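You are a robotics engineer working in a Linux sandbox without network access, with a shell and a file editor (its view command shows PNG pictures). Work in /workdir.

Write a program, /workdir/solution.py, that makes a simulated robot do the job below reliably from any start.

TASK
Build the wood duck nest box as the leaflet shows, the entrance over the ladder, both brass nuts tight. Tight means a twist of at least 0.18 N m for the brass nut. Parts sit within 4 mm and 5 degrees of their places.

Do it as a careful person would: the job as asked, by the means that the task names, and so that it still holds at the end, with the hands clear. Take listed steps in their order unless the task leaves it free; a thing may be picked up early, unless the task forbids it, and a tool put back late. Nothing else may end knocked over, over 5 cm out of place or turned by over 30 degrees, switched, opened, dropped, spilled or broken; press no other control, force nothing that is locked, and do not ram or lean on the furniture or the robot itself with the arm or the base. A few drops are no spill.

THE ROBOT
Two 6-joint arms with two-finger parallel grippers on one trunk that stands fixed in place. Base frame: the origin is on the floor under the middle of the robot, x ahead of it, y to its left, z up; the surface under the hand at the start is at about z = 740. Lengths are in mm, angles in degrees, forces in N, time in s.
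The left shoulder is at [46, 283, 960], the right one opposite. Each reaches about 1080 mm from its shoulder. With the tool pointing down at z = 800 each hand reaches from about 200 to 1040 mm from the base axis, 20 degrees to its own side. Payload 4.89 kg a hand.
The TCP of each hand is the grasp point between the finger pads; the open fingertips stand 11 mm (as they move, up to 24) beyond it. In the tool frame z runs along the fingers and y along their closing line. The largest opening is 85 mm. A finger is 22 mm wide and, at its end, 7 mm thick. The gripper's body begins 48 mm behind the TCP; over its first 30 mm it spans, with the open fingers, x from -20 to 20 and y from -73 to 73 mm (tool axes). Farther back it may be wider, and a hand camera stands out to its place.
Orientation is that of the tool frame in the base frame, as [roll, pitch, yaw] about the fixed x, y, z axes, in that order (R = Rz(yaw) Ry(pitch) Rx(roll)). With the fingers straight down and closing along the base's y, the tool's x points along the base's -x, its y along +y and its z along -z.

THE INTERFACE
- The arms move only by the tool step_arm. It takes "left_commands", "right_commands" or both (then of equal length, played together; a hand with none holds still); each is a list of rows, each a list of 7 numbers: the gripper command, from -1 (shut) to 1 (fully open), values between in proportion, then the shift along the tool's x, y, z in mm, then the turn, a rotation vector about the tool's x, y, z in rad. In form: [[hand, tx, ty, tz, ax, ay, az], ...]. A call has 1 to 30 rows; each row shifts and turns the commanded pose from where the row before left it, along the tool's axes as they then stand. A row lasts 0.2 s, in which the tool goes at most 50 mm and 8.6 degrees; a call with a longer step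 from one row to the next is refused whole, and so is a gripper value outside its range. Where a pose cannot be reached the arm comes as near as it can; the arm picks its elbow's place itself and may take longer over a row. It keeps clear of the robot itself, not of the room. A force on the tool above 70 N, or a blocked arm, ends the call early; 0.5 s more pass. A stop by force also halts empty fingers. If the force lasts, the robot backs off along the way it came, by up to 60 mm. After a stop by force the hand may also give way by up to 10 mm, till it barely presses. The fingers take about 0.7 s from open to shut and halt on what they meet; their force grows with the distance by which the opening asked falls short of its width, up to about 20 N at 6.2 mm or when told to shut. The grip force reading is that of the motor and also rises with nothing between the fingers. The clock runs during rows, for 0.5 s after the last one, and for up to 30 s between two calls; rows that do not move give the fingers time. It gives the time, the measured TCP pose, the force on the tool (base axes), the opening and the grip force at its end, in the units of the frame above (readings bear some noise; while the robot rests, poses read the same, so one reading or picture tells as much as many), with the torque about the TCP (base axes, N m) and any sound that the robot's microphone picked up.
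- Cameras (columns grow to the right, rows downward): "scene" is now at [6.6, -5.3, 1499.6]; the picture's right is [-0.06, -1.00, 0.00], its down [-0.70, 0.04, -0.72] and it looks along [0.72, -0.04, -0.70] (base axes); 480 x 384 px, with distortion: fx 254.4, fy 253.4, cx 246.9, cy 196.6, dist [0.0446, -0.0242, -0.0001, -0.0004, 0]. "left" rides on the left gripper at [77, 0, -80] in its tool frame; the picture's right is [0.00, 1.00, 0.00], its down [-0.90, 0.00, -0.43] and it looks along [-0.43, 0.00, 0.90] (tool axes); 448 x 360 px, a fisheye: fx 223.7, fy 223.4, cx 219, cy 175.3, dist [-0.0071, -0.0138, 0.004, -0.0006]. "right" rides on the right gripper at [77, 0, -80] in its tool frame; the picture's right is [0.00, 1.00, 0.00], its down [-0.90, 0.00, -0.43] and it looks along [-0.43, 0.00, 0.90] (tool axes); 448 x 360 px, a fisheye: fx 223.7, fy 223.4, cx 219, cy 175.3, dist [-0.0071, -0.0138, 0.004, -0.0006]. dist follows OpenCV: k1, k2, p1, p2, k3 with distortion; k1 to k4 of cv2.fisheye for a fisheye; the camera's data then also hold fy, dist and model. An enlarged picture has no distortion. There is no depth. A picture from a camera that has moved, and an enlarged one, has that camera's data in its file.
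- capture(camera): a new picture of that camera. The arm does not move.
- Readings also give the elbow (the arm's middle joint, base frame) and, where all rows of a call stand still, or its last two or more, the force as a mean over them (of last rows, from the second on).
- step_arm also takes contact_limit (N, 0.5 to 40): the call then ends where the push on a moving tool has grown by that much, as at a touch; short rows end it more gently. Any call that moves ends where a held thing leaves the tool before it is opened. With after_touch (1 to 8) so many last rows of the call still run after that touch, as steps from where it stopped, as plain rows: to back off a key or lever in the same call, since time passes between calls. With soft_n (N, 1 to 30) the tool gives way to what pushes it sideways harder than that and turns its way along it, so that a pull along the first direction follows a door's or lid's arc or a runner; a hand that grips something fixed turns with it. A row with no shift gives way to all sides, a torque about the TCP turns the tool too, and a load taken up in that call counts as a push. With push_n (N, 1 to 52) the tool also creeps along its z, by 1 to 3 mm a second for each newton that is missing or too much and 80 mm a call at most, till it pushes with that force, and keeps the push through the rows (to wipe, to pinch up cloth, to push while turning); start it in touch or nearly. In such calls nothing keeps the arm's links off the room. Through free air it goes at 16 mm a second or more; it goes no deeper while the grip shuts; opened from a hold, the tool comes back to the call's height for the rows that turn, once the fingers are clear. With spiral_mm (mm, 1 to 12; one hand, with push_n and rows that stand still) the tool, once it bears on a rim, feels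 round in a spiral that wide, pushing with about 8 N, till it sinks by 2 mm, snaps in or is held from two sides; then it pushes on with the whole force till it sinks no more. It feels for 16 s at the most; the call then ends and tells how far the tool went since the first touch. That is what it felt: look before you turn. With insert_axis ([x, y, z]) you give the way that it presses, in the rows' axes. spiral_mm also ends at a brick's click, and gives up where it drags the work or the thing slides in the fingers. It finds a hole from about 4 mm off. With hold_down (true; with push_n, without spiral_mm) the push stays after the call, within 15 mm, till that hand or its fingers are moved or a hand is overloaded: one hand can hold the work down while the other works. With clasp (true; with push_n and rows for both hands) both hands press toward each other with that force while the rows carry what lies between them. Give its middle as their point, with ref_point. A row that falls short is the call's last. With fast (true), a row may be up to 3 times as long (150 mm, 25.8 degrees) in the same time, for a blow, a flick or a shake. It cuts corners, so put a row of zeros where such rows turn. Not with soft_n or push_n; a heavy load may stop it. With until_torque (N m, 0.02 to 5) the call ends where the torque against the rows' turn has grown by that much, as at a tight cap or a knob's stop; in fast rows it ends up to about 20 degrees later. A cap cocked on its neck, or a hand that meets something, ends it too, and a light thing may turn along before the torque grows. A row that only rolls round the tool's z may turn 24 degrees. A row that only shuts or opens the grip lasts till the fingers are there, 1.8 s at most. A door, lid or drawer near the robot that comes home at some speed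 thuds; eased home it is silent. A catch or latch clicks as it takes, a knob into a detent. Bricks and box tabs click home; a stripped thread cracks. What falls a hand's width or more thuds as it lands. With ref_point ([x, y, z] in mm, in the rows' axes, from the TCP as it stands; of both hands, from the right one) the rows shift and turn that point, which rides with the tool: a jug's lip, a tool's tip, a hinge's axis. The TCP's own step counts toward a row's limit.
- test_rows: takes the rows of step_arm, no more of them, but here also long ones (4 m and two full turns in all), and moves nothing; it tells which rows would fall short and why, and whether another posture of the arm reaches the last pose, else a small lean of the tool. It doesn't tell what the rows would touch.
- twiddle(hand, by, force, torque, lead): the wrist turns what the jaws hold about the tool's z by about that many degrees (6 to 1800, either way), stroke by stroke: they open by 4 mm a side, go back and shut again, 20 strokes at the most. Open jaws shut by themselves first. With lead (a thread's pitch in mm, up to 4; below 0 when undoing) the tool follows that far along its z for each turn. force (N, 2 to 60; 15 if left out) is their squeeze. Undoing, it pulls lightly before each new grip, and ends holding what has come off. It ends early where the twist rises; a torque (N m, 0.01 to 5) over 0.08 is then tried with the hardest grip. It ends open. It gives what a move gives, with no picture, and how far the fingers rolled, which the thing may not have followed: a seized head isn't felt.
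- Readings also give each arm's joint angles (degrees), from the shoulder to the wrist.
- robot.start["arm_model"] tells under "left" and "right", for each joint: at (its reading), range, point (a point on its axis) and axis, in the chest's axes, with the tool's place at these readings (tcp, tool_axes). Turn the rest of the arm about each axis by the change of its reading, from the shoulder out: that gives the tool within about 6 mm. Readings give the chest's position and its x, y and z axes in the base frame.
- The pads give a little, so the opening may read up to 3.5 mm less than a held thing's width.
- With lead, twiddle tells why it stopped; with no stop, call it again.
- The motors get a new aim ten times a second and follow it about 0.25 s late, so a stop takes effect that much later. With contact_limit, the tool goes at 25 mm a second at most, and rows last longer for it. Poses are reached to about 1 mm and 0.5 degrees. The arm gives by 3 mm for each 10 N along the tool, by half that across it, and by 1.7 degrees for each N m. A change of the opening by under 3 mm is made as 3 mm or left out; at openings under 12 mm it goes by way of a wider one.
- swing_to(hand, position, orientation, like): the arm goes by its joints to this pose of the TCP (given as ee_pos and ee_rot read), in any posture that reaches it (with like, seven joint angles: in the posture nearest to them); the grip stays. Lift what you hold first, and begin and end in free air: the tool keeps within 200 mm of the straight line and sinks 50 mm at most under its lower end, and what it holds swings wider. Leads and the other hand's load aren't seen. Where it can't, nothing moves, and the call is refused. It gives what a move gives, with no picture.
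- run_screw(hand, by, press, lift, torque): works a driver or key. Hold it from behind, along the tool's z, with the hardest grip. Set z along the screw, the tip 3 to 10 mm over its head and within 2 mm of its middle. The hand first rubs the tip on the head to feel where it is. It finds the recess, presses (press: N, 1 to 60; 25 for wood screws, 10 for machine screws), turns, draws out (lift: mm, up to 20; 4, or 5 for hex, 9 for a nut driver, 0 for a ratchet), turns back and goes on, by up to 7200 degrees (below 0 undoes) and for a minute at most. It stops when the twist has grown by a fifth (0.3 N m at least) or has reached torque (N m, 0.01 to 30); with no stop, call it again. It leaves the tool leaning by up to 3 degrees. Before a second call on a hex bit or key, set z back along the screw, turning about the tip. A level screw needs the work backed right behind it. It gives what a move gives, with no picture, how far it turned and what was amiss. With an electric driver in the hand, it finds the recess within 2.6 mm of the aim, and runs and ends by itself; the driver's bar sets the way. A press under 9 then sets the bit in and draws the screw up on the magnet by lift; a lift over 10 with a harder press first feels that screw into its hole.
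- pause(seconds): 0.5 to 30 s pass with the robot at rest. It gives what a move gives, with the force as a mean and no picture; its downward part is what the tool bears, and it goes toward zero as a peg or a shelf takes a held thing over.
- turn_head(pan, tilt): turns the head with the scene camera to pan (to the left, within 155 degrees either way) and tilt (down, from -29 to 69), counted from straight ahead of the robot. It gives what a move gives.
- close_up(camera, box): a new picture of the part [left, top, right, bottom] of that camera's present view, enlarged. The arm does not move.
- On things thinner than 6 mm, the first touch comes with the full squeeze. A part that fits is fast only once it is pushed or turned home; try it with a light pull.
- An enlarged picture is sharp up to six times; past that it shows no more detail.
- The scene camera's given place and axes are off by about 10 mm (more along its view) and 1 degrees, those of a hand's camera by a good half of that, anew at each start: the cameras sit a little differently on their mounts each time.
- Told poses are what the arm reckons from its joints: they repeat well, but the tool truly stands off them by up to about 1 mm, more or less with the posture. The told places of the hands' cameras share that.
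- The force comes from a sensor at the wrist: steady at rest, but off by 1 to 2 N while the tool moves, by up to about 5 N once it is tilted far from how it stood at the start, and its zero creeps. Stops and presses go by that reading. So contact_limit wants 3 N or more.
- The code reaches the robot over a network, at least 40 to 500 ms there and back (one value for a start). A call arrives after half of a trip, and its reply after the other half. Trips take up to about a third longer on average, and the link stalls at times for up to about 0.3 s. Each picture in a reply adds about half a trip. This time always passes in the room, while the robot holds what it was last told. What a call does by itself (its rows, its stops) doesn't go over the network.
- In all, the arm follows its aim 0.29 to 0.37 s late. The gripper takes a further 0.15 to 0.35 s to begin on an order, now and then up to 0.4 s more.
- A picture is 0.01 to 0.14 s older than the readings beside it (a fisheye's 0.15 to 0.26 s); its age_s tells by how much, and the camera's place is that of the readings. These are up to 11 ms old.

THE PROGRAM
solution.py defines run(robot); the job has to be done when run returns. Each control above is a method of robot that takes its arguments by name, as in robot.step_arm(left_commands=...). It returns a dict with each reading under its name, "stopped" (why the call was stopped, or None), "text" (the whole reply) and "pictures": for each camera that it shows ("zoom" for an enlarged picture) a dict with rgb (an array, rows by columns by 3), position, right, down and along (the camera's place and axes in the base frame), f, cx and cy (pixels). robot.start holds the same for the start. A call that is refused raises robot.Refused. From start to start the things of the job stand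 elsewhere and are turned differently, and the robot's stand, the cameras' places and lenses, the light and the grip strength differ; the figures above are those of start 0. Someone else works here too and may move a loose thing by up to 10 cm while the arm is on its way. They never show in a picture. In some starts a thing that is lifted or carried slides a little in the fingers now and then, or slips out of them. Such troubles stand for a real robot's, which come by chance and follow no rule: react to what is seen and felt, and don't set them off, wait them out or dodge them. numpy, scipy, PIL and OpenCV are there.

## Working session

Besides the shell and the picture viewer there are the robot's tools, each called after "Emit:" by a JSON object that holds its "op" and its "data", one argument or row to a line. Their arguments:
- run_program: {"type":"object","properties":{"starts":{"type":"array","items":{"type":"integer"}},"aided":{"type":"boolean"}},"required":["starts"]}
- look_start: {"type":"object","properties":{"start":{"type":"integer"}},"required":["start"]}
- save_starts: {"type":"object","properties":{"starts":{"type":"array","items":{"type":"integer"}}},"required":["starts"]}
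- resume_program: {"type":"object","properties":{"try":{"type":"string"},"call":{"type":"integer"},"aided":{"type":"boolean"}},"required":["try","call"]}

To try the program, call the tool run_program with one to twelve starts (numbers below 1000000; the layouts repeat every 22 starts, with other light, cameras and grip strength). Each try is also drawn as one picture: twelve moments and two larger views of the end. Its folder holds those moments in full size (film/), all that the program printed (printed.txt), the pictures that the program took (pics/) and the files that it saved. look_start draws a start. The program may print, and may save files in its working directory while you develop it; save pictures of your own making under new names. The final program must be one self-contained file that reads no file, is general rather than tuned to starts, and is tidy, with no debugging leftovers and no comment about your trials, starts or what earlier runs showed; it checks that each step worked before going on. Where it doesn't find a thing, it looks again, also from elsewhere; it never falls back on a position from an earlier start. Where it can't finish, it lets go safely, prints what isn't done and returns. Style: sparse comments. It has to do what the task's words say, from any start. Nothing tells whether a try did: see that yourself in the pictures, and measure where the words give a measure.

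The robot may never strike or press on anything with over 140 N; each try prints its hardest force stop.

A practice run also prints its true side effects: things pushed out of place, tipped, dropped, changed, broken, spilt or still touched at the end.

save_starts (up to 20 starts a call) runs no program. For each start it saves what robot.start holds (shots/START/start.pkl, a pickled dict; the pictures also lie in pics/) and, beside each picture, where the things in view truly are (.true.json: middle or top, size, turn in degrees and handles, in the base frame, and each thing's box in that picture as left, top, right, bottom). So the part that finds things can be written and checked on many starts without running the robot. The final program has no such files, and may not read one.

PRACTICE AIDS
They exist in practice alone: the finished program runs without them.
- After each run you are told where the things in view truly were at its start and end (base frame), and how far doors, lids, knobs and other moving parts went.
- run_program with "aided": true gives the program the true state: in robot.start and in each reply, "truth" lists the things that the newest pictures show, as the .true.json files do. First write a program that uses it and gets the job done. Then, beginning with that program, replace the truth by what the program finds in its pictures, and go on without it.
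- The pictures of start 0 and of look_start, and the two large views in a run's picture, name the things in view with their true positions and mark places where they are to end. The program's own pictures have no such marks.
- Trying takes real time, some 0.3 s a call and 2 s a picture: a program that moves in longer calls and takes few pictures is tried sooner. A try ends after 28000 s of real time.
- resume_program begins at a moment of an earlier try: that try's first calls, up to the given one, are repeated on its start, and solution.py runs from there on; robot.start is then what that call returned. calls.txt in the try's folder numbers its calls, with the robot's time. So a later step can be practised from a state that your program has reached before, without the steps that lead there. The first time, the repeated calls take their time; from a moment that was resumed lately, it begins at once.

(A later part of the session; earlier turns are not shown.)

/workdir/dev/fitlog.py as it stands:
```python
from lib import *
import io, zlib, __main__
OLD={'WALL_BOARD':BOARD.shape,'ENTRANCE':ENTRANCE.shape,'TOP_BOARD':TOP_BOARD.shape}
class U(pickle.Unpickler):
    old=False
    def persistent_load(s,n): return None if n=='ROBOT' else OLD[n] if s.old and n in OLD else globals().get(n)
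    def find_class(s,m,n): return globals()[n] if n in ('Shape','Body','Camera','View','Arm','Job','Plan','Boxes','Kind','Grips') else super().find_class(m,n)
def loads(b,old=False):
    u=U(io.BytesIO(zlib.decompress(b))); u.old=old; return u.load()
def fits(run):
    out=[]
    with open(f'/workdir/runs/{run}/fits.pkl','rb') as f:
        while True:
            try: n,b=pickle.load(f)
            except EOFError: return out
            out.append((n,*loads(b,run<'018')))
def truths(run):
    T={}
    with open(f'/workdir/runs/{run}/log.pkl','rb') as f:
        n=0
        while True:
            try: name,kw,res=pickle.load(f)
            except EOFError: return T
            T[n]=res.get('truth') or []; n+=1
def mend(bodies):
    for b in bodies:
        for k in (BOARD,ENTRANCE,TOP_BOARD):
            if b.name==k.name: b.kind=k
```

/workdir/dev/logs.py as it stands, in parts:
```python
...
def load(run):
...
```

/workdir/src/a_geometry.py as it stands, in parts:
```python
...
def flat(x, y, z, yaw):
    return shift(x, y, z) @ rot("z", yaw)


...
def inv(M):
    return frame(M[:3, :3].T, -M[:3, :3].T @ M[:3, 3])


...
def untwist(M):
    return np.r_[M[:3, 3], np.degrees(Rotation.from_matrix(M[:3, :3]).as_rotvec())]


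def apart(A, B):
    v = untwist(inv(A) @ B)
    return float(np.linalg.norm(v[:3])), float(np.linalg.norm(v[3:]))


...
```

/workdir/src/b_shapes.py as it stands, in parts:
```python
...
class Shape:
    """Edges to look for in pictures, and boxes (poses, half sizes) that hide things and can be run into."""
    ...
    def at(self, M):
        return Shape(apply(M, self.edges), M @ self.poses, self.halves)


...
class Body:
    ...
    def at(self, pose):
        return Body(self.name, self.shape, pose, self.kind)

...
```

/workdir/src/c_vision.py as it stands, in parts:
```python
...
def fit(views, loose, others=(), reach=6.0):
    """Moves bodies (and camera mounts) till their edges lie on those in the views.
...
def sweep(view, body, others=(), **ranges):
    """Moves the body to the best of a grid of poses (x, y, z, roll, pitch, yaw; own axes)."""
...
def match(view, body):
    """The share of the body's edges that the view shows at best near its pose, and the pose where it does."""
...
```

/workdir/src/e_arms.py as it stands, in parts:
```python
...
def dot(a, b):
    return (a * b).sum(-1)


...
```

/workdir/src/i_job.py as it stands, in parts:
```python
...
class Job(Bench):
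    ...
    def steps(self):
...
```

```bash
cd /workdir; cat src/b_shapes.py | sed -n 1,200p
```

```text
# ---------------------------------------------------------------- shapes of the kit and the gripper

LENGTH, THICK, HEIGHT = 250.0, 15.0, 110.0
WALL, NOTCH, CHAMFER = 97.5, 9.0, 3.0
PLATE, SOCKET = 19.0, 75.0
DOWEL, STUD = 68.0, 37.0
PITCH, RACK_BASE, RACK_SIDE = 44.0, 9.0, 335.0
RIDGE = PLATE + 3.5 * HEIGHT
FOOT = shift(0, SOCKET, PLATE)
ON_END = frame(np.array([[0.0, 1, 0], [0, 0, 1], [1, 0, 0]])) @ shift(100, 0, -9)


class Shape:
    """Edges to look for in pictures, and boxes (poses, half sizes) that hide things and can be run into."""

    def __init__(self, edges=(), poses=(), halves=()):
        self.edges = np.array(edges, float).reshape(-1, 2, 3)
        self.poses = np.array(poses, float).reshape(-1, 4, 4)
        self.halves = np.array(halves, float).reshape(-1, 3)

    def __add__(self, other):
        return Shape(np.r_[self.edges, other.edges], np.r_[self.poses, other.poses], np.r_[self.halves, other.halves])

    def at(self, M):
        return Shape(apply(M, self.edges), M @ self.poses, self.halves)


def together(shapes):
    return sum(shapes, Shape())


def loop(points):
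    return Shape([(points[i - 1], points[i]) for i in range(len(points))])


def rectangle(x, y, z):
    return loop([(-x, -y, z), (x, -y, z), (x, y, z), (-x, y, z)])


def ellipse(rx, ry, z, n):
    t = np.arange(n) * 2 * np.pi / n
    grow = 2 / (1 + math.cos(np.pi / n))
    return loop(np.c_[grow * rx * np.cos(t), grow * ry * np.sin(t), np.full(n, z)])


def cuboid(low, high):
    return Shape((), shift(*np.add(low, high) / 2), np.subtract(high, low) / 2)


def solid(x, y, z0, z1):
    return cuboid((-x, -y, z0), (x, y, z1))


def block(x, y, z0, z1):
    posts = [((a, b, z0), (a, b, z1)) for a in (-x, x) for b in (-y, y)]
    return rectangle(x, y, z0) + rectangle(x, y, z1) + Shape(posts) + solid(x, y, z0, z1)


def cylinder(r, z0, z1):
    return together(solid(0.97 * r, 0.26 * r, z0, z1).at(rot("z", a)) for a in range(0, 180, 30))


def disc(r, z0, z1):
    return ellipse(r, r, z0, 16) + ellipse(r, r, z1, 16) + cylinder(r, z0, z1)


def pair(shape, x):
    return shape.at(shift(-x)) + shape.at(shift(x))


def tube(x, y, wall, z0, z1):
    ends, sides = (pair(solid(wall / 2, b, z0, z1), a - wall / 2) for a, b in ((x, y), (y, x)))
    return Shape(block(x, y, z0, z1).edges) + rectangle(x - wall, y - wall, z1) + ends + sides.at(rot("z", 90))


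def board(height, below, above):
    end, t, deep = LENGTH / 2, THICK / 2, HEIGHT / 4
    a, b = WALL - NOTCH, WALL + NOTCH

    def rim(z, inward, notched):
        if not notched:
            return [(end, z)]
        c, d = z + inward * CHAMFER, z + inward * deep
        return [(a - CHAMFER, z), (a, c), (a, d), (b, d), (b, c), (b + CHAMFER, z), (end, z)]

    half = rim(0, 1, below) + rim(height, -1, above)[::-1]
    outline = half + [(-x, z) for x, z in half[::-1]]
    faces = together(loop([(x, y, z) for x, z in outline]) for y in (-t, t))
    across = Shape([((x, -t, z), (x, t, z)) for x, z in outline if abs(x) in (a, b, end)])
    return (faces + across + solid(a, t, 0, height) + solid(end, t, deep * below, height - deep * above)
            + pair(solid((end - b) / 2, t, 0, height), (end + b) / 2))


def peg(r, top, z0, z1):
    return ellipse(top, top, z1, 8) + solid(r, r, z0, z1 - 1.5)


def fingertip(gap):
    """How far the fingertips stand beyond the TCP."""
    return math.sqrt(57.5 ** 2 - (gap / 2 - 5.7) ** 2) - 33


def fingers_shape(gap):
    g, tip = gap / 2, fingertip(gap)
    finger = (cuboid((-11.5, g, tip - 40), (11.5, g + 8, tip)) + cuboid((-14, g, tip - 50), (14, g + 14, tip - 10))
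              + cuboid((-15, g, tip - 64), (15, g + 31, tip - 35)) + cuboid((-20, g, tip - 70), (20, g + 12, tip - 40))
              + cuboid((-15, g, -65), (15, min(g + 42, 74), tip - 56)))
    return finger + finger.at(rot("z", 180)) + solid(20, max(g + 31, 62), -85, -48)


HAND_BODY = (solid(21, 44, -95, -48) + solid(38, 38, -140, -88) + cuboid((-58, -18, -108), (-30, 18, -66))
             + cuboid((58, -17, -106), (96, 17, -70)) + cuboid((36, -7, -120), (62, 7, -95)))
RACK = solid(76, 153, 0, RACK_BASE) + pair(solid(9.5, 153, 0, 29.5), 55)

# half: the outline's half sides; level: the height it shows at; period: the turn that leaves it alike (0: any);
# middle: the height of its middle if it is alike upside down
Kind = collections.namedtuple("Kind", "name shape colour half level period middle", defaults=[None])
BOARD = Kind("wall board", board(HEIGHT, True, True), "cedar", (125, 7.5), 20, 180, HEIGHT / 2)
ENTRANCE = BOARD._replace(name="entrance board", shape=BOARD.shape + together(
    ellipse(50, 38.5, y, 28).at(shift(z=55) @ rot("x", 90)) for y in (-7.5, 7.5)))
TOP_BOARD = BOARD._replace(name="top board", middle=None, shape=(
    board(HEIGHT / 2, True, False) + pair(peg(4, 2.5, 55, 73), DOWEL) + peg(3, 2, 55, 55 + STUD)))
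FLOOR = Kind("floor", block(125, 125, 0, PLATE)
             + pair(board(HEIGHT / 2, False, True).at(flat(0, 0, PLATE, 90)), WALL)
             + tube(31.8, 11.8, 6.2, PLATE, 44).at(shift(y=SOCKET)),
             "cedar", (125, 125), 25, 360)
LADDER = Kind("ladder", block(100, 25, 4, 14)
              + together(block(4, 25, z, z + 4).at(shift(23.1 * k - 52.2)) for k in range(7) for z in (0, 14)),
              "pale", (100, 25), 12, 360, 9)
STANDING = LADDER.shape.at(ON_END)
ROOF = Kind("roof half", block(140, 64, 0, 12) + block(64.5, 10, 12, 31) + pair(ellipse(4.6, 4.6, 12, 10), WALL),
            "green", (140, 64), 8, 180)
BATTEN = Kind("batten", block(140, 22.1, 0, 12) + together(pair(ellipse(3.6, 3.6, z, 10), WALL) for z in (0, 12)),
              "pale", (140, 22), 9, 180, 6)
NUT = Kind("nut", disc(14, 4, 15) + disc(7.3, 0, 4) + together(ellipse(3.2, 3.2, z, 8) for z in (0, 15)),
           "brass", (14, 14), 10, 0)
KNURL = together(Shape([((14, 0, 5), (14, 0, 14))]).at(rot("z", turn)) for turn in range(0, 360, 15))


def slot(side, k):
    """Where the k-th board from the middle of the table stands in its rack."""
    return shift(0, side * (k - 3) * PITCH, RACK_BASE)


def full_rack(side):
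    return RACK + together((BOARD if k < 6 else TOP_BOARD).shape.at(slot(side, k)) for k in range(7))


def either_side_up(kind):
    return [np.eye(4)] + ([shift(z=2 * kind.middle) @ rot("x", 180)] if kind.middle else [])


def tipped(kind):
    """How a board lies on either face, or a nut on its rim."""
    middle = np.ptp(kind.shape.edges[..., 2]) / 2
    return [shift(z=kind.half[1]) @ rot("x", turn) @ flat(0, 0, -middle, spin)
            for turn in (90, -90) for spin in ([0] if kind.period else range(0, 180, 30))]


class Body:
    def __init__(self, name, shape, pose, kind=None):
        self.name, self.shape, self.pose, self.kind = name, shape, pose, kind

    @classmethod
    def of(cls, kind, pose):
        return cls(kind.name, kind.shape, pose, kind)

    def at(self, pose):
        return Body(self.name, self.shape, pose, self.kind)

    @property
    def centre(self):
        """The middle of its outline, in its own axes."""
        return (self.shape.edges.max((0, 1)) + self.shape.edges.min((0, 1))) / 2

    @property
    def level(self):
        return self.pose[2, 2] > 1 - 1e-8

    def face_up(self):
        """Of the poses that look alike takes the most upright; for a tilted nut, one whose x axis is level."""
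        self.pose = max((self.pose @ flip for flip in either_side_up(self.kind)), key=lambda M: M[2, 2])
        if self.kind is NUT and abs(self.pose[2, 2]) < 0.999:
            self.pose = self.pose @ rot("z", math.degrees(math.atan2(-self.pose[2, 0], self.pose[2, 1])))
```

```bash
cd /workdir; grep -n "def follow" -A32 src/*.py | cut -d- -f3-; sed -n 171,200p src/d_seek.py; python - <<'E'
import glob,re,numpy as np,collections
np.set_printoptions(precision=1,suppress=True,linewidth=170)
for f in sorted(glob.glob('runs/02[4-9]_*/printed.txt')+glob.glob('runs/030_*/printed.txt')):
    t=open(f).read()
    offs=[np.array(m.split(),float) for m in re.findall(r'installed (?:wall|entrance|top) board \[(.*?)\]',t)]
    if len(offs)<4: continue
    o=np.array(offs)
    print(f[5:-12],len(o),'seatF',t.count('seat False'),'notseen',t.count('not seen in'),'spirals',len(re.findall('spiral_mm',t)),'mean',o.mean(0)[[0,1,5]],'max',np.abs(o).max(0)[[0,1,5]],'last4',o[-4:].mean(0)[[0,1,5]])
E
```

```text
src/d_finding.py:131:def follow(views, bodies):
    """Moves those of the loose parts that the views show to have been pushed elsewhere."""
    for body in bodies:
        if body.kind in (FLOOR, ROOF, BATTEN, LADDER) and body.level:
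            others, trial = [b for b in bodies if b is not body], body.at(body.pose)
            share, count = settle(views, trial, others, 0, 3)
            if share < 0.5 and count > 150:
                trial.pose = body.pose
                share, count = settle(views, trial, others, 104, 3)
                if share > 0.7 and count > 150:
                    body.pose = trial.pose


def longest_run(values):
    """Start and end of the stretch with the greatest sum."""
    total = np.r_[0, np.cumsum(values)]
    end = int((total - np.minimum.accumulate(total)).argmax())
    return int(total[:end + 1].argmin()), end - 1


def find_table(views, area, others):
    """The table top's bounds: near, far, right, left."""
    P = grid(area, TABLE)
    image = chart(views, P, "table", others)
    right, left = longest_run(image[:, image.shape[1] // 3:2 * image.shape[1] // 3].sum(1))
    near, far = longest_run(image[right:left + 1].sum(0))
    return P[0, near, 0], P[0, far, 0], P[right, 0, 1], P[left, 0, 1]


def find_leaflet(views, area, others):
    """A block behind the leaflet's lower edge, or None."""
    P = grid(area, TABLE)
    paper = (chart(views, P, "paper", others) > 0).astype(np.uint8)
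            share, count = fit(views, {trial: LYING}, others, reach=3)[trial]
        score = seeker.score(trial.pose[None])[0] * share
        if closely and score > 0:
            score = agreement(views, trial, others)
        if share > needed and count > 20 and score > merit and seeker.rests(trial.pose):
            best, merit = trial.pose, score
    if best is not None:
        body.pose = best
    return best is not None
024_start83 14 seatF 0 notseen 0 spirals 1 mean [-0.2 -0.2 -0.1] max [1.2 1.1 0.4] last4 [-0.3  0.1 -0.2]
024_start84 5 seatF 0 notseen 0 spirals 0 mean [0.3 0.1 0. ] max [1.3 1.3 0.5] last4 [0.6 0.4 0.1]
024_start85 14 seatF 0 notseen 0 spirals 4 mean [0.5 0.7 0. ] max [2.  2.2 0.6] last4 [ 0.   1.  -0.2]
024_start88 14 seatF 0 notseen 0 spirals 3 mean [ 0.5  0.2 -0. ] max [2.7 1.5 0.7] last4 [-0.1  0.   0.1]
024_start90 14 seatF 0 notseen 0 spirals 2 mean [ 0.5 -0.1 -0. ] max [1.7 0.8 0.3] last4 [ 0.4 -0.2  0.1]
024_start91 14 seatF 2 notseen 0 spirals 4 mean [0.5 0.1 0. ] max [4.1 1.3 0.4] last4 [ 0.2  0.5 -0.2]
024_start93 6 seatF 0 notseen 0 spirals 2 mean [ 0.4  0.  -0. ] max [1.  1.2 0.3] last4 [ 0.2  0.2 -0. ]
024_start94 14 seatF 5 notseen 3 spirals 11 mean [ 0.5 -0.2 -0. ] max [1.  4.5 0.3] last4 [ 0.3  0.3 -0.1]
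025_start100 14 seatF 0 notseen 0 spirals 0 mean [ 0.3 -0.3 -0. ] max [1.5 2.8 0.5] last4 [ 0.  -0.9 -0.1]
025_start101 14 seatF 0 notseen 0 spirals 2 mean [0.4 0.3 0. ] max [2.  1.3 0.5] last4 [ 0.8  0.1 -0.2]
025_start102 14 seatF 0 notseen 0 spirals 0 mean [0.4 0.1 0.1] max [1.8 1.  0.5] last4 [0.2 0.1 0.1]
025_start103 14 seatF 0 notseen 0 spirals 0 mean [0.4 0.  0. ] max [1.9 1.2 0.4] last4 [-0.   0.3  0. ]
025_start104 14 seatF 0 notseen 0 spirals 1 mean [ 0.4 -0.1  0.1] max [1.3 1.1 0.5] last4 [0.4 0.1 0.2]
025_start105 14 seatF 0 notseen 0 spirals 1 mean [ 0.1 -0.   0.1] max [1.5 0.8 0.4] last4 [ 0.3 -0.2  0. ]
025_start106 14 seatF 0 notseen 0 spirals 0 mean [ 0.4  0.1 -0. ] max [1.6 2.  0.3] last4 [ 0.1  0.2 -0.1]
025_start107 14 seatF 0 notseen 1 spirals 2 mean [ 0.  -0.   0.1] max [1.5 1.3 0.5] last4 [0.4 0.2 0. ]
025_start96 14 seatF 2 notseen 0 spirals 10 mean [ 0.2 -1.  -0.5] max [4.8 4.4 1.8] last4 [-1.1 -0.8 -0.9]
025_start97 14 seatF 0 notseen 0 spirals 1 mean [ 0.2 -0.1  0. ] max [1.3 1.  0.4] last4 [ 0.1  0.2 -0. ]
025_start98 14 seatF 0 notseen 0 spirals 2 mean [ 0.3 -0.4 -0. ] max [1.4 1.3 0.3] last4 [ 0.2  0.  -0.1]
025_start99 14 seatF 0 notseen 1 spirals 2 mean [ 0.5 -0.1 -0.2] max [2.5 1.4 0.4] last4 [ 0.5 -0.7 -0.2]
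029_start132 14 seatF 0 notseen 0 spirals 0 mean [-0.   0.1  0. ] max [0.9 0.9 0.4] last4 [ 0.1 -0.2  0.1]
029_start142 14 seatF 0 notseen 0 spirals 1 mean [ 0.6 -0.1  0. ] max [1.3 1.1 0.7] last4 [ 0.6 -0.1  0. ]
029_start143 14 seatF 0 notseen 0 spirals 4 mean [ 0.  -0.5 -0.1] max [0.8 1.7 0.5] last4 [ 0.1 -0.4 -0.1]
029_start144 14 seatF 0 notseen 0 spirals 2 mean [ 1.  -0.6 -0.2] max [2.5 3.1 0.6] last4 [ 0.9 -0.6 -0.2]
029_start145 14 seatF 0 notseen 0 spirals 5 mean [ 0.2 -0.5  0.1] max [2.  1.9 1.2] last4 [ 0.6 -0.3  0.4]
029_start146 14 seatF 0 notseen 0 spirals 3 mean [ 0.4 -0.5  0.1] max [1.6 2.6 1.3] last4 [0.2 0.2 0.2]
029_start147 14 seatF 0 notseen 0 spirals 1 mean [0.8 0.  0.2] max [2.5 1.9 0.5] last4 [ 0.8 -0.2  0.3]
029_start148 14 seatF 0 notseen 0 spirals 0 mean [0.1 0.1 0. ] max [1.2 1.6 0.3] last4 [ 0.2 -0.2 -0.1]
029_start149 14 seatF 0 notseen 0 spirals 0 mean [ 0.8 -0.  -0. ] max [1.9 0.7 0.4] last4 [0.6 0.1 0. ]
029_start150 14 seatF 0 notseen 0 spirals 0 mean [ 0.4 -0.1  0.1] max [1.2 0.9 0.5] last4 [ 0.3 -0.4  0.2]
029_start151 14 seatF 0 notseen 0 spirals 1 mean [ 0.5  0.1 -0. ] max [1.8 1.5 0.5] last4 [0.6 0.2 0. ]
029_start152 14 seatF 0 notseen 0 spirals 2 mean [ 0.1 -0.1 -0. ] max [1.5 0.9 0.5] last4 [ 0.5 -0.   0. ]
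030_start153 14 seatF 1 notseen 0 spirals 5 mean [ 0.8 -0.2 -0. ] max [3.1 3.8 0.8] last4 [ 1.  -0.6  0.1]
030_start154 14 seatF 0 notseen 0 spirals 2 mean [ 0.6  0.1 -0.1] max [1.5 1.1 0.4] last4 [ 0.3 -0.1 -0.1]
030_start155 14 seatF 0 notseen 0 spirals 1 mean [0.4 0.1 0. ] max [1.3 1.  0.6] last4 [ 0.2 -0.1 -0.1]
030_start156 14 seatF 0 notseen 0 spirals 2 mean [ 0.5 -0.3 -0. ] max [1.8 1.9 0.5] last4 [ 0.4 -0.4 -0.3]
030_start157 14 seatF 0 notseen 0 spirals 1 mean [-0.1  0.1  0.1] max [1.4 1.3 0.8] last4 [-0.3  0.6  0.3]
030_start158 14 seatF 0 notseen 0 spirals 4 mean [-0.3  0.  -0. ] max [3.1 1.5 0.6] last4 [-0.2 -0.3 -0.1]
030_start159 14 seatF 0 notseen 0 spirals 1 mean [0.2 0.4 0.1] max [1.3 1.3 0.4] last4 [0.  0.1 0.2]
030_start160 14 seatF 0 notseen 0 spirals 1 mean [0.4 0.1 0.1] max [1.3 1.3 0.4] last4 [ 0.6  0.4 -0. ]
030_start161 14 seatF 0 notseen 0 spirals 3 mean [ 0.1 -0.1  0.1] max [1.1 1.5 0.5] last4 [ 0.3 -0.7  0.1]
030_start162 14 seatF 0 notseen 0 spirals 2 mean [ 0.1 -0.   0. ] max [1.5 0.8 0.3] last4 [ 0.3 -0.2  0.1]
030_start163 14 seatF 1 notseen 0 spirals 2 mean [ 0.2 -0.3  0.2] max [2.  1.8 0.7] last4 [ 0.8 -0.4  0.5]
030_start164 14 seatF 0 notseen 0 spirals 3 mean [0.3 0.7 0. ] max [1.6 2.8 0.4] last4 [0.  0.1 0.1]
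```

```bash
cd /workdir/dev; cat > z21.py <<'E'
from fitlog import *
import re
out=[]
for f in sorted(glob.glob('../runs/02[4-9]_*/fits.pkl')+glob.glob('../runs/03[0-2]_*/fits.pkl')):
    run=f.split('/')[2]; t=open(f'../runs/{run}/printed.txt').read().split('\n')
    first={}
    for i,l in enumerate(t):
        m=re.match(r' *(\d+) +fit floor \[(.*?)\] ([\d.]+)/(\d+)$',l)
        if m and int(m[1]) not in first:
            nxt=next((x for x in t[i:] if ' seat ' in x or ' == ' in x or 'took' in x),'')
            step=[x for x in t[:i] if ' == ' in x][-1]
            first[int(m[1])]=(float(m[3]),nxt,int(step.split()[2]))
    seen=set()
    with open(f,'rb') as g:
        while True:
            try: n,b=pickle.load(g)
            except EOFError: break
            if n in first and n not in seen and ' seat ' in first[n][1]:
                views,loose,others,reach=loads(b)
                (body,spread),=list(loose.items())[:1]
                if body.name=='floor' and list(spread)==[2,2,0,0,0,.7]:
                    seen.add(n); out.append((run,n,*first[n],b))
pickle.dump(out,open('sights.pkl','wb'))
s=np.array([o[2] for o in out]); k=np.array([o[4] for o in out])
print(len(out))
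for st in sorted(set(k)): print(st,(k==st).sum(),np.percentile(s[k==st],[0,10,50,90]))
E
time python z21.py
```

```text
895
1 74 [0.11 0.66 0.8  0.87]
5 46 [0.58 0.71 0.81 0.84]
6 46 [0.68 0.73 0.8  0.89]
7 46 [0.61 0.65 0.7  0.8 ]
8 46 [0.4  0.57 0.68 0.77]
9 45 [0.46 0.6  0.74 0.81]
10 53 [0.35 0.58 0.7  0.79]
11 44 [0.5  0.6  0.71 0.77]
12 43 [0.42 0.57 0.73 0.81]
13 42 [0.6  0.66 0.76 0.83]
14 43 [0.57 0.65 0.73 0.78]
15 42 [0.52 0.65 0.72 0.8 ]
16 42 [0.58 0.63 0.71 0.79]
17 43 [0.52 0.61 0.71 0.79]
18 42 [0.64 0.65 0.74 0.79]
19 42 [0.67 0.71 0.82 0.91]
20 42 [0.53 0.72 0.84 0.96]
21 41 [0.46 0.56 0.72 0.81]
22 39 [0.55 0.67 0.78 0.92]
23 34 [0.48 0.58 0.73 0.86]
real	0m11.027s
user	0m7.964s
sys	0m2.714s
```

```bash
cd /workdir/dev; cat > z22.py <<'E'
import os; os.environ['OMP_NUM_THREADS']=os.environ['OPENBLAS_NUM_THREADS']='1'
from fitlog import *
cv2.setNumThreads(1)
part=int(sys.argv[1])
S=[o for o in pickle.load(open('sights.pkl','rb')) if o[4]>=5]
rng=np.random.default_rng(0)
S=[o for o in S if o[2]<0.63 or rng.random()<0.12][part::2]
rng=np.random.default_rng(part)
out=[]
for run,n,share,nxt,step,b in S:
    views,loose,others,reach=loads(b); box,=loose; view=views[0]; known=box.pose
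    for k in range(3):
        a=rng.uniform(0,6.283); r=rng.uniform(3,9)
        start=known@flat(r*np.cos(a),r*np.sin(a),0,rng.uniform(-2,2)) if k else known
        res={}
        t=box.at(start); res['stay']=(*fit([view],{t:[.2,.2,0,0,0,.07]},others,reach=1)[t],inv(known)@t.pose)
        t=box.at(start); res['local']=(*fit([view],{t:[2,2,0,0,0,.7]},others,reach=4)[t],inv(known)@t.pose)
        t=box.at(start); t0=time.time(); sweep(view,t,others,x=steps(10,2),y=steps(10,2),yaw=steps(3,1))
        res['near']=(*fit([view],{t:[2,2,0,0,0,.7]},others,reach=3)[t],inv(known)@t.pose)
        out.append((run,n,step,nxt,k,inv(known)@start,res,time.time()-t0))
pickle.dump(out,open(f'z22_{part}.pkl','wb')); print(len(out))
E
time (python z22.py 0 & python z22.py 1; wait)
```

```text
240
240
real	1m14.990s
user	2m23.824s
sys	0m0.914s
```

```bash
cd /workdir/dev; cat > z23.py <<'E'
from fitlog import *
R=pickle.load(open('z22_0.pkl','rb'))+pickle.load(open('z22_1.pkl','rb'))
def d(A,B): return float(np.dot(apart(A,B),(1,2)))
I=np.eye(4)
print('time',np.mean([r[7] for r in R]))
print('unperturbed with a change')
for run,n,step,nxt,k,start,res,_ in R:
    if k==0:
        best=max(res['local'],res['near'],key=lambda o:o[0])
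        if d(best[2],I)>3.2: print(run,n,step,'stay %.2f'%res['stay'][0],'local %.2f'%res['local'][0],untwist(res['local'][2])[[0,1,5]].round(1),'near %.2f/%d'%res['near'][:2],untwist(res['near'][2])[[0,1,5]].round(1),nxt[5:45])
ref={(r[0],r[1]):max(r[6]['local'],r[6]['near'],key=lambda o:o[0]) for r in R if r[4]==0}
e={'local':[],'best':[]};g=[]
for run,n,step,nxt,k,start,res,_ in R:
    if k:
        best=max(res['local'],res['near'],key=lambda o:o[0])
        e['local'].append(d(res['local'][2],ref[run,n][2])); e['best'].append(d(best[2],ref[run,n][2])); g.append((best[0]-res['stay'][0],best[0],res['local'][0],d(start,ref[run,n][2])))
g=np.array(g)
for k in e: print(k,np.percentile(e[k],[50,75,90,95,99]),(np.array(e[k])>3).mean())
print('gain',np.percentile(g[:,0],[1,5,10,25,50]))
bad=np.array(e['best'])>3; print(np.c_[g[bad],np.array(e['best'])[bad]])
print('local wrong yet >0.6:',((np.array(e['local'])>3)&(g[:,2]>.6)).sum())
E
python z23.py
```

```text
time 0.16059787819782892
unperturbed with a change
024_start85 305 12 stay 0.49 local 0.52 [ 1.  -0.1  0.1] near 0.68/758 [1.7 1.9 0.9]   seat True [0.1 0.6 -0.0 -0.0 -0.0 -0.3
024_start94 190 10 stay 0.21 local 0.58 [ 3.1  0.4 -0.6] near 0.77/525 [ 3.2 -9.1 -0.9]   seat False [-3.5 0.8 18.8 -0.4 -0.5 1.
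024_start94 200 10 stay 0.33 local 0.48 [ 1.3 -1.7 -0.2] near 0.78/550 [ 2.6 -5.7 -1.4]   seat False [-1.6 -3.1 12.5 1.1 -3.4 0.
024_start94 241 10 stay 0.24 local 0.35 [ 1.2 -2.1  0.7] near 0.67/496 [ 4.3 -6.3 -1.1]   seat False [-2.9 0.0 19.2 0.7 -1.6 -2.
024_start94 292 12 stay 0.40 local 0.42 [-0.7 -0.  -0.1] near 0.59/728 [-0.7 -4.8 -0.4]   seat True [-0.2 0.9 -0.0 0.0 -0.0 -0.0
025_start96 171 12 stay 0.52 local 0.55 [ 1.2  0.3 -0.2] near 0.62/891 [ 0.5 -4.  -1. ]   seat False [-0.3 0.5 26.5 0.3 0.1 -1.4
025_start96 201 14 stay 0.57 local 0.58 [-0.4  0.3  0.1] near 0.61/676 [-2.3  0.  -0.9]   seat True [1.0 -1.0 -0.0 0.1 -1.0 -0.8
025_start99 167 8 stay 0.40 local 0.40 [ 0.3  0.2 -0.4] near 0.67/499 [ 1.8  1.2 -2.9]   seat True [0.1 -0.4 -0.0 -0.2 -0.1 -0.
029_start143 491 23 stay 0.28 local 0.56 [-1.6 -1.6  0.1] near 0.64/505 [-1.5 -2.1  0.5]   seat True [-2.5 0.2 0.0 -0.0 0.0 0.2] 
029_start144 255 18 stay 0.65 local 0.78 [ 1.  -1.6 -0.8] near 0.77/674 [ 1.2 -2.  -1. ]   seat True [-0.3 -0.5 0.0 -0.1 -0.2 0.1
030_start164 442 20 stay 0.36 local 0.62 [ 1.  -0.6  0.2] near 0.76/58 [ 0.1 -3.3  0.9]   seat True [0.3 0.5 -0.0 -0.2 -0.1 0.1]
032_start170 127 9 stay 0.41 local 0.46 [0.8 0.8 0.4] near 0.47/574 [1.7 1.3 1. ]   seat True [2.4 -0.2 -0.0 -0.2 -0.8 -0.
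024_start94 185 10 stay 0.49 local 0.52 [-0.   0.3 -0.9] near 0.78/570 [-0.5 -8.1 -1.9]   seat False [1.1 -3.9 19.5 0.8 -1.5 2.3
024_start94 195 10 stay 0.35 local 0.54 [ 1.6 -1.5 -0.8] near 0.69/562 [ 2.1 -5.5 -1.7]   seat False [-3.4 0.7 21.0 0.2 -1.2 0.3
024_start94 222 10 stay 0.32 local 0.52 [ 1.6 -2.1 -0.7] near 0.56/560 [ 1.5 -6.2 -1.6]   seat True [-4.4 6.2 -0.0 0.8 0.9 0.1] 
025_start105 145 9 stay 0.53 local 0.58 [ 0.8 -0.1  0.5] near 0.63/596 [ 2.5 -0.3  0.6]   seat True [0.6 0.4 -0.0 0.0 -0.2 -0.1]
025_start107 232 10 stay 0.56 local 0.60 [-0.1  0.4  0.4] near 0.61/520 [0.2 4.1 0.1]   seat True [0.5 0.2 -0.0 -0.1 -0.1 0.1]
025_start107 284 14 stay 0.53 local 0.57 [1.7 0.7 0.5] near 0.62/669 [1.6 3.5 0.8]   seat True [-0.2 0.0 -0.0 0.0 -0.1 0.0]
025_start107 322 16 stay 0.48 local 0.60 [ 0.7  1.5 -0.1] near 0.65/335 [ 2.5  1.6 -0.3]   seat True [0.6 -0.9 0.0 -0.3 -0.5 0.1]
025_start96 158 11 stay 0.54 local 0.59 [ 0.5 -1.3 -0.4] near 0.62/667 [-0.1 -2.1 -1.1]   seat True [0.2 -0.4 -0.0 -0.0 -0.2 -0.
025_start96 176 12 stay 0.50 local 0.57 [-0.7 -0.6 -1. ] near 0.67/779 [-0.8 -3.5 -1.9]   seat True [0.0 0.6 -0.0 0.2 0.1 -0.0] 
025_start99 218 12 stay 0.52 local 0.56 [-1.6 -0.2 -0.3] near 0.60/593 [-2.4 -2.1 -0.8]   seat True [0.4 0.1 -0.0 0.1 -0.1 -0.0]
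029_start142 325 23 stay 0.28 local 0.60 [ 0.6  0.7 -0.5] near 0.77/490 [ 2.5  0.6 -0.6]   seat True [0.3 0.5 0.0 0.1 -0.1 0.1] b
029_start144 117 8 stay 0.47 local 0.50 [-0.3  1.7  0.2] near 0.65/603 [-0.5  3.1  0.6]   seat True [-0.2 -0.6 -0.0 -0.1 -0.0 -0
029_start144 217 15 stay 0.52 local 0.62 [ 1.4 -0.5 -0.9] near 0.72/610 [ 1.4 -3.  -0.8]   seat True [0.1 -0.6 -0.0 -0.1 -0.1 0.3
029_start144 282 20 stay 0.54 local 0.53 [0.3 0.  0. ] near 0.83/41 [ 0.3 -5.8  0.1]   seat True [-0.3 -0.7 -0.0 0.1 -0.1 -0.
029_start144 307 22 stay 0.56 local 0.61 [ 1.2  0.2 -0.8] near 0.67/417 [ 2.2 -0.3 -1.2]   seat True [0.7 -0.1 -0.0 -0.1 0.1 0.1]
030_start153 137 8 stay 0.57 local 0.57 [0.7 1.  0. ] near 0.66/547 [0.4 2.9 0.4]   seat True [0.1 0.6 -0.0 -0.0 -0.4 -0.1
030_start164 125 5 stay 0.58 local 0.58 [-0.4 -0.2 -0.2] near 0.83/487 [-0.3  4.2  0.1]   seat True [3.9 2.8 -0.0 0.1 -2.2 -0.2]
032_start170 153 11 stay 0.50 local 0.51 [-0.6 -0.7 -0.2] near 0.64/665 [-0.6 -2.3 -1.2]   seat True [0.3 0.0 -0.0 -0.1 -0.1 0.1]
local [ 6.55  8.75 10.71 12.35 16.3 ] 0.871875
best [0.34 1.71 3.26 4.38 9.71] 0.115625
gain [0.07 0.13 0.17 0.24 0.32]
[[ 0.46  0.69  0.28 12.34  3.89]
 [ 0.39  0.64  0.25  4.8   4.24]
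 [ 0.17  0.53  0.43  7.14  3.23]
 [ 0.17  0.53  0.45  8.33  3.24]
 [ 0.23  0.57  0.38  8.75  3.68]
 [ 0.3   0.66  0.43 19.76  4.37]
 [ 0.19  0.41  0.29 17.02 12.87]
 [ 0.1   0.57  0.57 10.61  8.61]
 [ 0.28  0.6   0.37 11.12  7.01]
 [ 0.26  0.45  0.3  14.49  3.18]
 [ 0.49  0.77  0.32  9.36  4.16]
 [ 0.32  0.68  0.32 10.08  3.95]
 [ 0.27  0.68  0.47  6.98  3.54]
 [ 0.19  0.65  0.49  5.29  3.42]
 [ 0.49  0.79  0.35  7.23  5.53]
 [ 0.19  0.44  0.44  8.39  5.68]
 [ 0.4   0.91  0.78  3.08  8.65]
 [ 0.12  0.43  0.31  8.12  4.71]
 [ 0.13  0.6   0.49 10.77  3.24]
 [ 0.19  0.61  0.61  6.2   3.97]
 [ 0.36  0.72  0.5   8.46  4.99]
 [ 0.32  0.5   0.46  9.19  4.3 ]
 [ 0.27  0.47  0.37  9.07  5.37]
 [ 0.32  0.6   0.26  6.39  3.5 ]
 [ 0.2   0.58  0.46  8.7   6.44]
 [ 0.21  0.67  0.56  6.09  3.7 ]
 [ 0.26  0.55  0.47 12.    9.96]
 [ 0.84  0.89  0.51 10.35 17.45]
 [ 0.28  0.98  0.98  4.23  3.1 ]
 [ 0.41  0.7   0.42  8.74  3.86]
 [ 0.23  0.67  0.44  6.96  4.03]
 [ 0.53  0.85  0.8   5.32  4.54]
 [ 0.43  0.73  0.34  9.57  7.73]
 [ 0.65  0.82  0.82  6.98  6.29]
 [ 0.07  0.64  0.64 10.6  10.41]
 [ 0.13  0.56  0.48  8.15  4.31]
 [ 0.26  0.55  0.35 10.22  4.17]]
local wrong yet >0.6: 29
```

```bash
cd /workdir/dev; cat > z24.py <<'E'
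import os; os.environ['OMP_NUM_THREADS']=os.environ['OPENBLAS_NUM_THREADS']='1'
from fitlog import *
import re
cv2.setNumThreads(1)
part=int(sys.argv[1])
S=[o for o in pickle.load(open('sights.pkl','rb')) if o[4]>=5][part::2]
out=[]
for run,n,share,nxt,step,b in S:
    views,loose,others,reach=loads(b); box,=loose; view=views[0]; known=box.pose
    t=open(f'../runs/{run}/printed.txt').read().split('\n')
    i=next(i for i,l in enumerate(t) if l.startswith(f'{n:4d}    fit floor'))
    rest=[l for l in t[i:] if ' seat ' in l or 'installed' in l or ' == ' in l or 'took' in l or 'spiral_mm' in l][:3]
    res={}
    top=box.shape.edges[...,2].max()
    for name,depth in (('all',1000),('top',120),('tip',60)):
        e=box.shape.edges; e=e[e[...,2].max(1)>top-depth].copy(); e[...,2]=np.maximum(e[...,2],top-depth)
        sh=Shape(e,box.shape.poses,box.shape.halves)
        t=Body('floor',sh,known); a=(*fit([view],{t:[2,2,0,0,0,.7]},others,reach=4)[t],untwist(inv(known)@t.pose)[[0,1,5]])
        t=Body('floor',sh,known); sweep(view,t,others,x=steps(10,2),y=steps(10,2),yaw=steps(3,1))
        res[name]=a,(*fit([view],{t:[2,2,0,0,0,.7]},others,reach=3)[t],untwist(inv(known)@t.pose)[[0,1,5]])
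    out.append((run,n,step,rest,res))
pickle.dump(out,open(f'z24_{part}.pkl','wb')); print(len(out))
E
time (python z24.py 0 & python z24.py 1; wait)
cat > z25.py <<'E'
from fitlog import *
import re
R=sorted(pickle.load(open('z24_0.pkl','rb'))+pickle.load(open('z24_1.pkl','rb')),key=lambda r:r[:2])
size=lambda v: np.hypot(*v[:2])+2*abs(v[2])
for name in ('all','top','tip'):
    a=np.array([[r[4][name][0][0],r[4][name][1][0],r[4][name][1][1],size(r[4][name][0][2]),size(r[4][name][1][2])] for r in R if r[2]<=18])
    print(name,np.percentile(a,[5,50,95],axis=0).T.round(2).tolist())
for run,n,step,rest,res in R:
    f=lambda o:'%.2f/%d %s'%(o[0],o[1],o[2].round(1))
    if any(size(res[k][1][2])>4 and res[k][1][0]>res[k][0][0]+.03 and res[k][1][1]>150 for k in ('all','top')):
        print(run[:3],run[9:],n,step,'|all %.2f'%res['all'][0][0],f(res['all'][1]),'|top %.2f'%res['top'][0][0],f(res['top'][1]),'|','SP' if any('spiral' in l for l in rest[:1]) else '',[re.sub(r'.*(seat \w+|installed).*?\[(\S+ \S+).*',r'\1 \2',l) for l in rest if 'seat' in l or 'installed' in l])
E
python z25.py
```

```text
410
411
all [[0.58, 0.73, 0.84], [0.61, 0.73, 0.84], [290.1, 596.0, 803.1], [0.43, 1.17, 2.73], [0.42, 1.28, 4.14]]
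top [[0.0, 0.76, 0.9], [0.0, 0.77, 0.9], [0.0, 251.0, 424.8], [0.0, 1.17, 2.69], [0.0, 1.44, 5.64]]
tip [[0.0, 0.85, 0.99], [0.0, 0.85, 0.99], [0.0, 112.0, 263.8], [0.0, 1.2, 2.76], [0.0, 1.77, 9.36]]
024 84 143 8 |all 0.69 0.70/581 [-0.6  1.2 -0.1] |top 0.67 0.78/278 [1.7 2.2 0.8] |  ['seat True 0.0 -0.8', 'installed -0.3 1.3']
024 85 305 12 |all 0.52 0.68/758 [1.7 1.9 0.9] |top 0.58 0.64/349 [1.6 1.8 0.8] |  ['seat True 0.1 0.6', 'installed 0.9 0.4']
024 92 159 7 |all 0.66 0.76/479 [-4.4  2.6  0.5] |top 0.68 0.81/330 [-3.   2.5  1.8] | SP ['seat True 1.4 -3.8', 'installed -3.6 -0.6']
024 94 185 10 |all 0.52 0.78/570 [-0.5 -8.1 -1.9] |top 0.56 0.78/249 [-0.4 -7.9 -2. ] | SP ['seat False 1.1 -3.9']
024 94 190 10 |all 0.58 0.77/525 [ 3.2 -9.1 -0.9] |top 0.54 0.51/230 [ 3.7  0.4 -1.7] | SP ['seat False -3.5 0.8']
024 94 195 10 |all 0.54 0.69/562 [ 2.1 -5.5 -1.7] |top 0.56 0.78/244 [ 2.1 -5.3 -1.8] | SP ['seat False -3.4 0.7']
024 94 200 10 |all 0.48 0.78/550 [ 2.6 -5.7 -1.4] |top 0.57 0.65/239 [ 2.7 -2.  -2. ] | SP ['seat False -1.6 -3.1']
024 94 222 10 |all 0.52 0.56/560 [ 1.5 -6.2 -1.6] |top 0.49 0.75/240 [ 1.5 -6.2 -0.7] | SP ['seat True -4.4 6.2']
024 94 241 10 |all 0.35 0.67/496 [ 4.3 -6.3 -1.1] |top 0.30 0.72/252 [ 4.3 -6.3 -1.1] | SP ['seat False -2.9 0.0']
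024 94 279 11 |all 0.50 0.55/698 [ 0.2 -2.9 -0. ] |top 0.52 0.62/395 [ 1.5 -3.2  1. ] | SP ['seat True -5.8 0.2', 'installed 0.2 -3.9']
024 94 292 12 |all 0.42 0.59/728 [-0.7 -4.8 -0.4] |top 0.47 0.43/362 [-0.4 -3.7 -1. ] |  ['seat True -0.2 0.9', 'installed 0.9 0.2']
025 103 155 10 |all 0.69 0.71/591 [1.7 3.  0.6] |top 0.66 0.87/244 [2.4 2.8 0.5] |  ['seat True -1.2 0.3', 'installed 1.9 -0.2']
025 107 232 10 |all 0.60 0.61/520 [0.2 4.1 0.1] |top 0.72 0.80/178 [1.3 4.2 0.3] |  ['seat True 0.5 0.2', 'installed 0.3 0.6']
025 107 284 14 |all 0.57 0.62/669 [1.6 3.5 0.8] |top 0.68 0.76/130 [1.9 4.3 0.5] |  ['seat True -0.2 0.0', 'installed 0.6 0.2']
025 96 158 11 |all 0.59 0.62/667 [-0.1 -2.1 -1.1] |top 0.61 0.62/443 [ 0.1 -1.6 -0.9] |  ['seat True 0.2 -0.4', 'installed 0.2 -1.2']
025 96 171 12 |all 0.55 0.62/891 [ 0.5 -4.  -1. ] |top 0.61 0.60/401 [ 0.5 -4.1 -0.9] | SP ['seat False -0.3 0.5', 'seat True 0.0 0.6']
025 96 176 12 |all 0.57 0.67/779 [-0.8 -3.5 -1.9] |top 0.60 0.69/397 [-0.7 -3.5 -2. ] |  ['seat True 0.0 0.6', 'installed -0.9 -0.5']
025 96 188 13 |all 0.68 0.68/515 [-0.4  5.1 -0.9] |top 0.76 0.86/256 [-0.3  4.8 -0.8] |  ['seat True 0.6 0.3', 'installed 0.2 -0.7']
025 96 201 14 |all 0.58 0.61/676 [-2.3  0.  -0.9] |top 0.58 0.79/160 [-2.3  0.2 -1.1] | SP ['seat True 1.0 -1.0', 'installed 0.7 -0.6']
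025 96 259 18 |all 0.66 0.68/794 [-2.  -3.  -0.2] |top 0.46 0.63/164 [-3.8 -4.8 -0.8] | SP ['seat True -1.2 -1.6', 'installed 0.3 -2.3']
025 99 167 8 |all 0.40 0.67/499 [ 1.8  1.2 -2.9] |top 0.43 0.59/270 [ 3.   1.9 -2.2] |  ['seat True 0.1 -0.4', 'installed 0.3 0.2']
025 99 180 9 |all 0.69 0.68/645 [-1.1 -1.5 -0.3] |top 0.64 0.68/355 [-1.6 -1.8 -0.8] |  ['seat True 0.7 0.2', 'installed -0.6 -0.8']
025 99 218 12 |all 0.56 0.60/593 [-2.4 -2.1 -0.8] |top 0.64 0.65/286 [-1.2  0.1 -0.1] |  ['seat True 0.4 0.1', 'installed -1.2 -0.6']
029 144 117 8 |all 0.50 0.65/603 [-0.5  3.1  0.6] |top 0.62 0.67/262 [-2.1  3.2  0.5] |  ['seat True -0.2 -0.6', 'installed 0.6 -0.1']
029 144 217 15 |all 0.62 0.72/610 [ 1.4 -3.  -0.8] |top 0.53 0.67/248 [-0.2 -2.5 -2. ] |  ['seat True 0.1 -0.6', 'installed 1.7 -0.1']
029 144 269 19 |all 0.67 0.72/164 [-1.9  2.8  0.4] |top 0.85 0.88/83 [-2.   2.7  0.3] |  ['seat True 0.4 0.1', 'installed -0.2 1.1']
029 144 307 22 |all 0.61 0.67/417 [ 2.2 -0.3 -1.2] |top 0.60 0.67/424 [ 2.2 -0.2 -1.2] |  ['seat True 0.7 -0.1']
029 147 203 14 |all 0.75 0.76/730 [ 1.8  0.1 -0.1] |top 0.75 0.86/195 [ 2.3  3.  -0.3] |  ['seat True 0.6 0.0', 'installed 1.2 -0.0']
029 148 225 17 |all 0.71 0.70/592 [-0.5  0.2  0.2] |top 0.64 0.75/236 [0.2 2.7 1.1] |  ['seat True 0.4 0.3', 'installed 0.5 0.5']
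030 153 247 14 |all 0.67 0.70/652 [-2.5 -1.5 -1. ] |top 0.87 0.85/186 [-2.6 -0.9 -0.8] | SP ['seat True -2.8 3.6', 'installed 3.1 -3.8']
030 153 299 18 |all 0.64 0.72/609 [-1.7 -1.1 -1.3] |top 0.93 0.92/118 [-2.3  0.2 -0.9] | SP ['seat True 5.1 0.2', 'installed 0.6 -0.6']
030 159 398 17 |all 0.74 0.75/464 [ 0.9 -0.6 -0.1] |top 0.71 0.76/212 [ 0.2  2.5 -0.8] |  ['seat True -0.2 0.0', 'installed 0.3 -0.5']
030 164 125 5 |all 0.58 0.83/487 [-0.3  4.2  0.1] |top 0.29 0.77/64 [ 2.1  3.9 -0. ] | SP ['seat True 3.9 2.8', 'installed 1.6 2.8']
032 170 153 11 |all 0.51 0.64/665 [-0.6 -2.3 -1.2] |top 0.59 0.65/431 [-0.8 -2.2 -1.3] |  ['seat True 0.3 0.0', 'installed -0.4 0.5']
real	2m52.373s
user	5m38.129s
sys	0m1.061s
```

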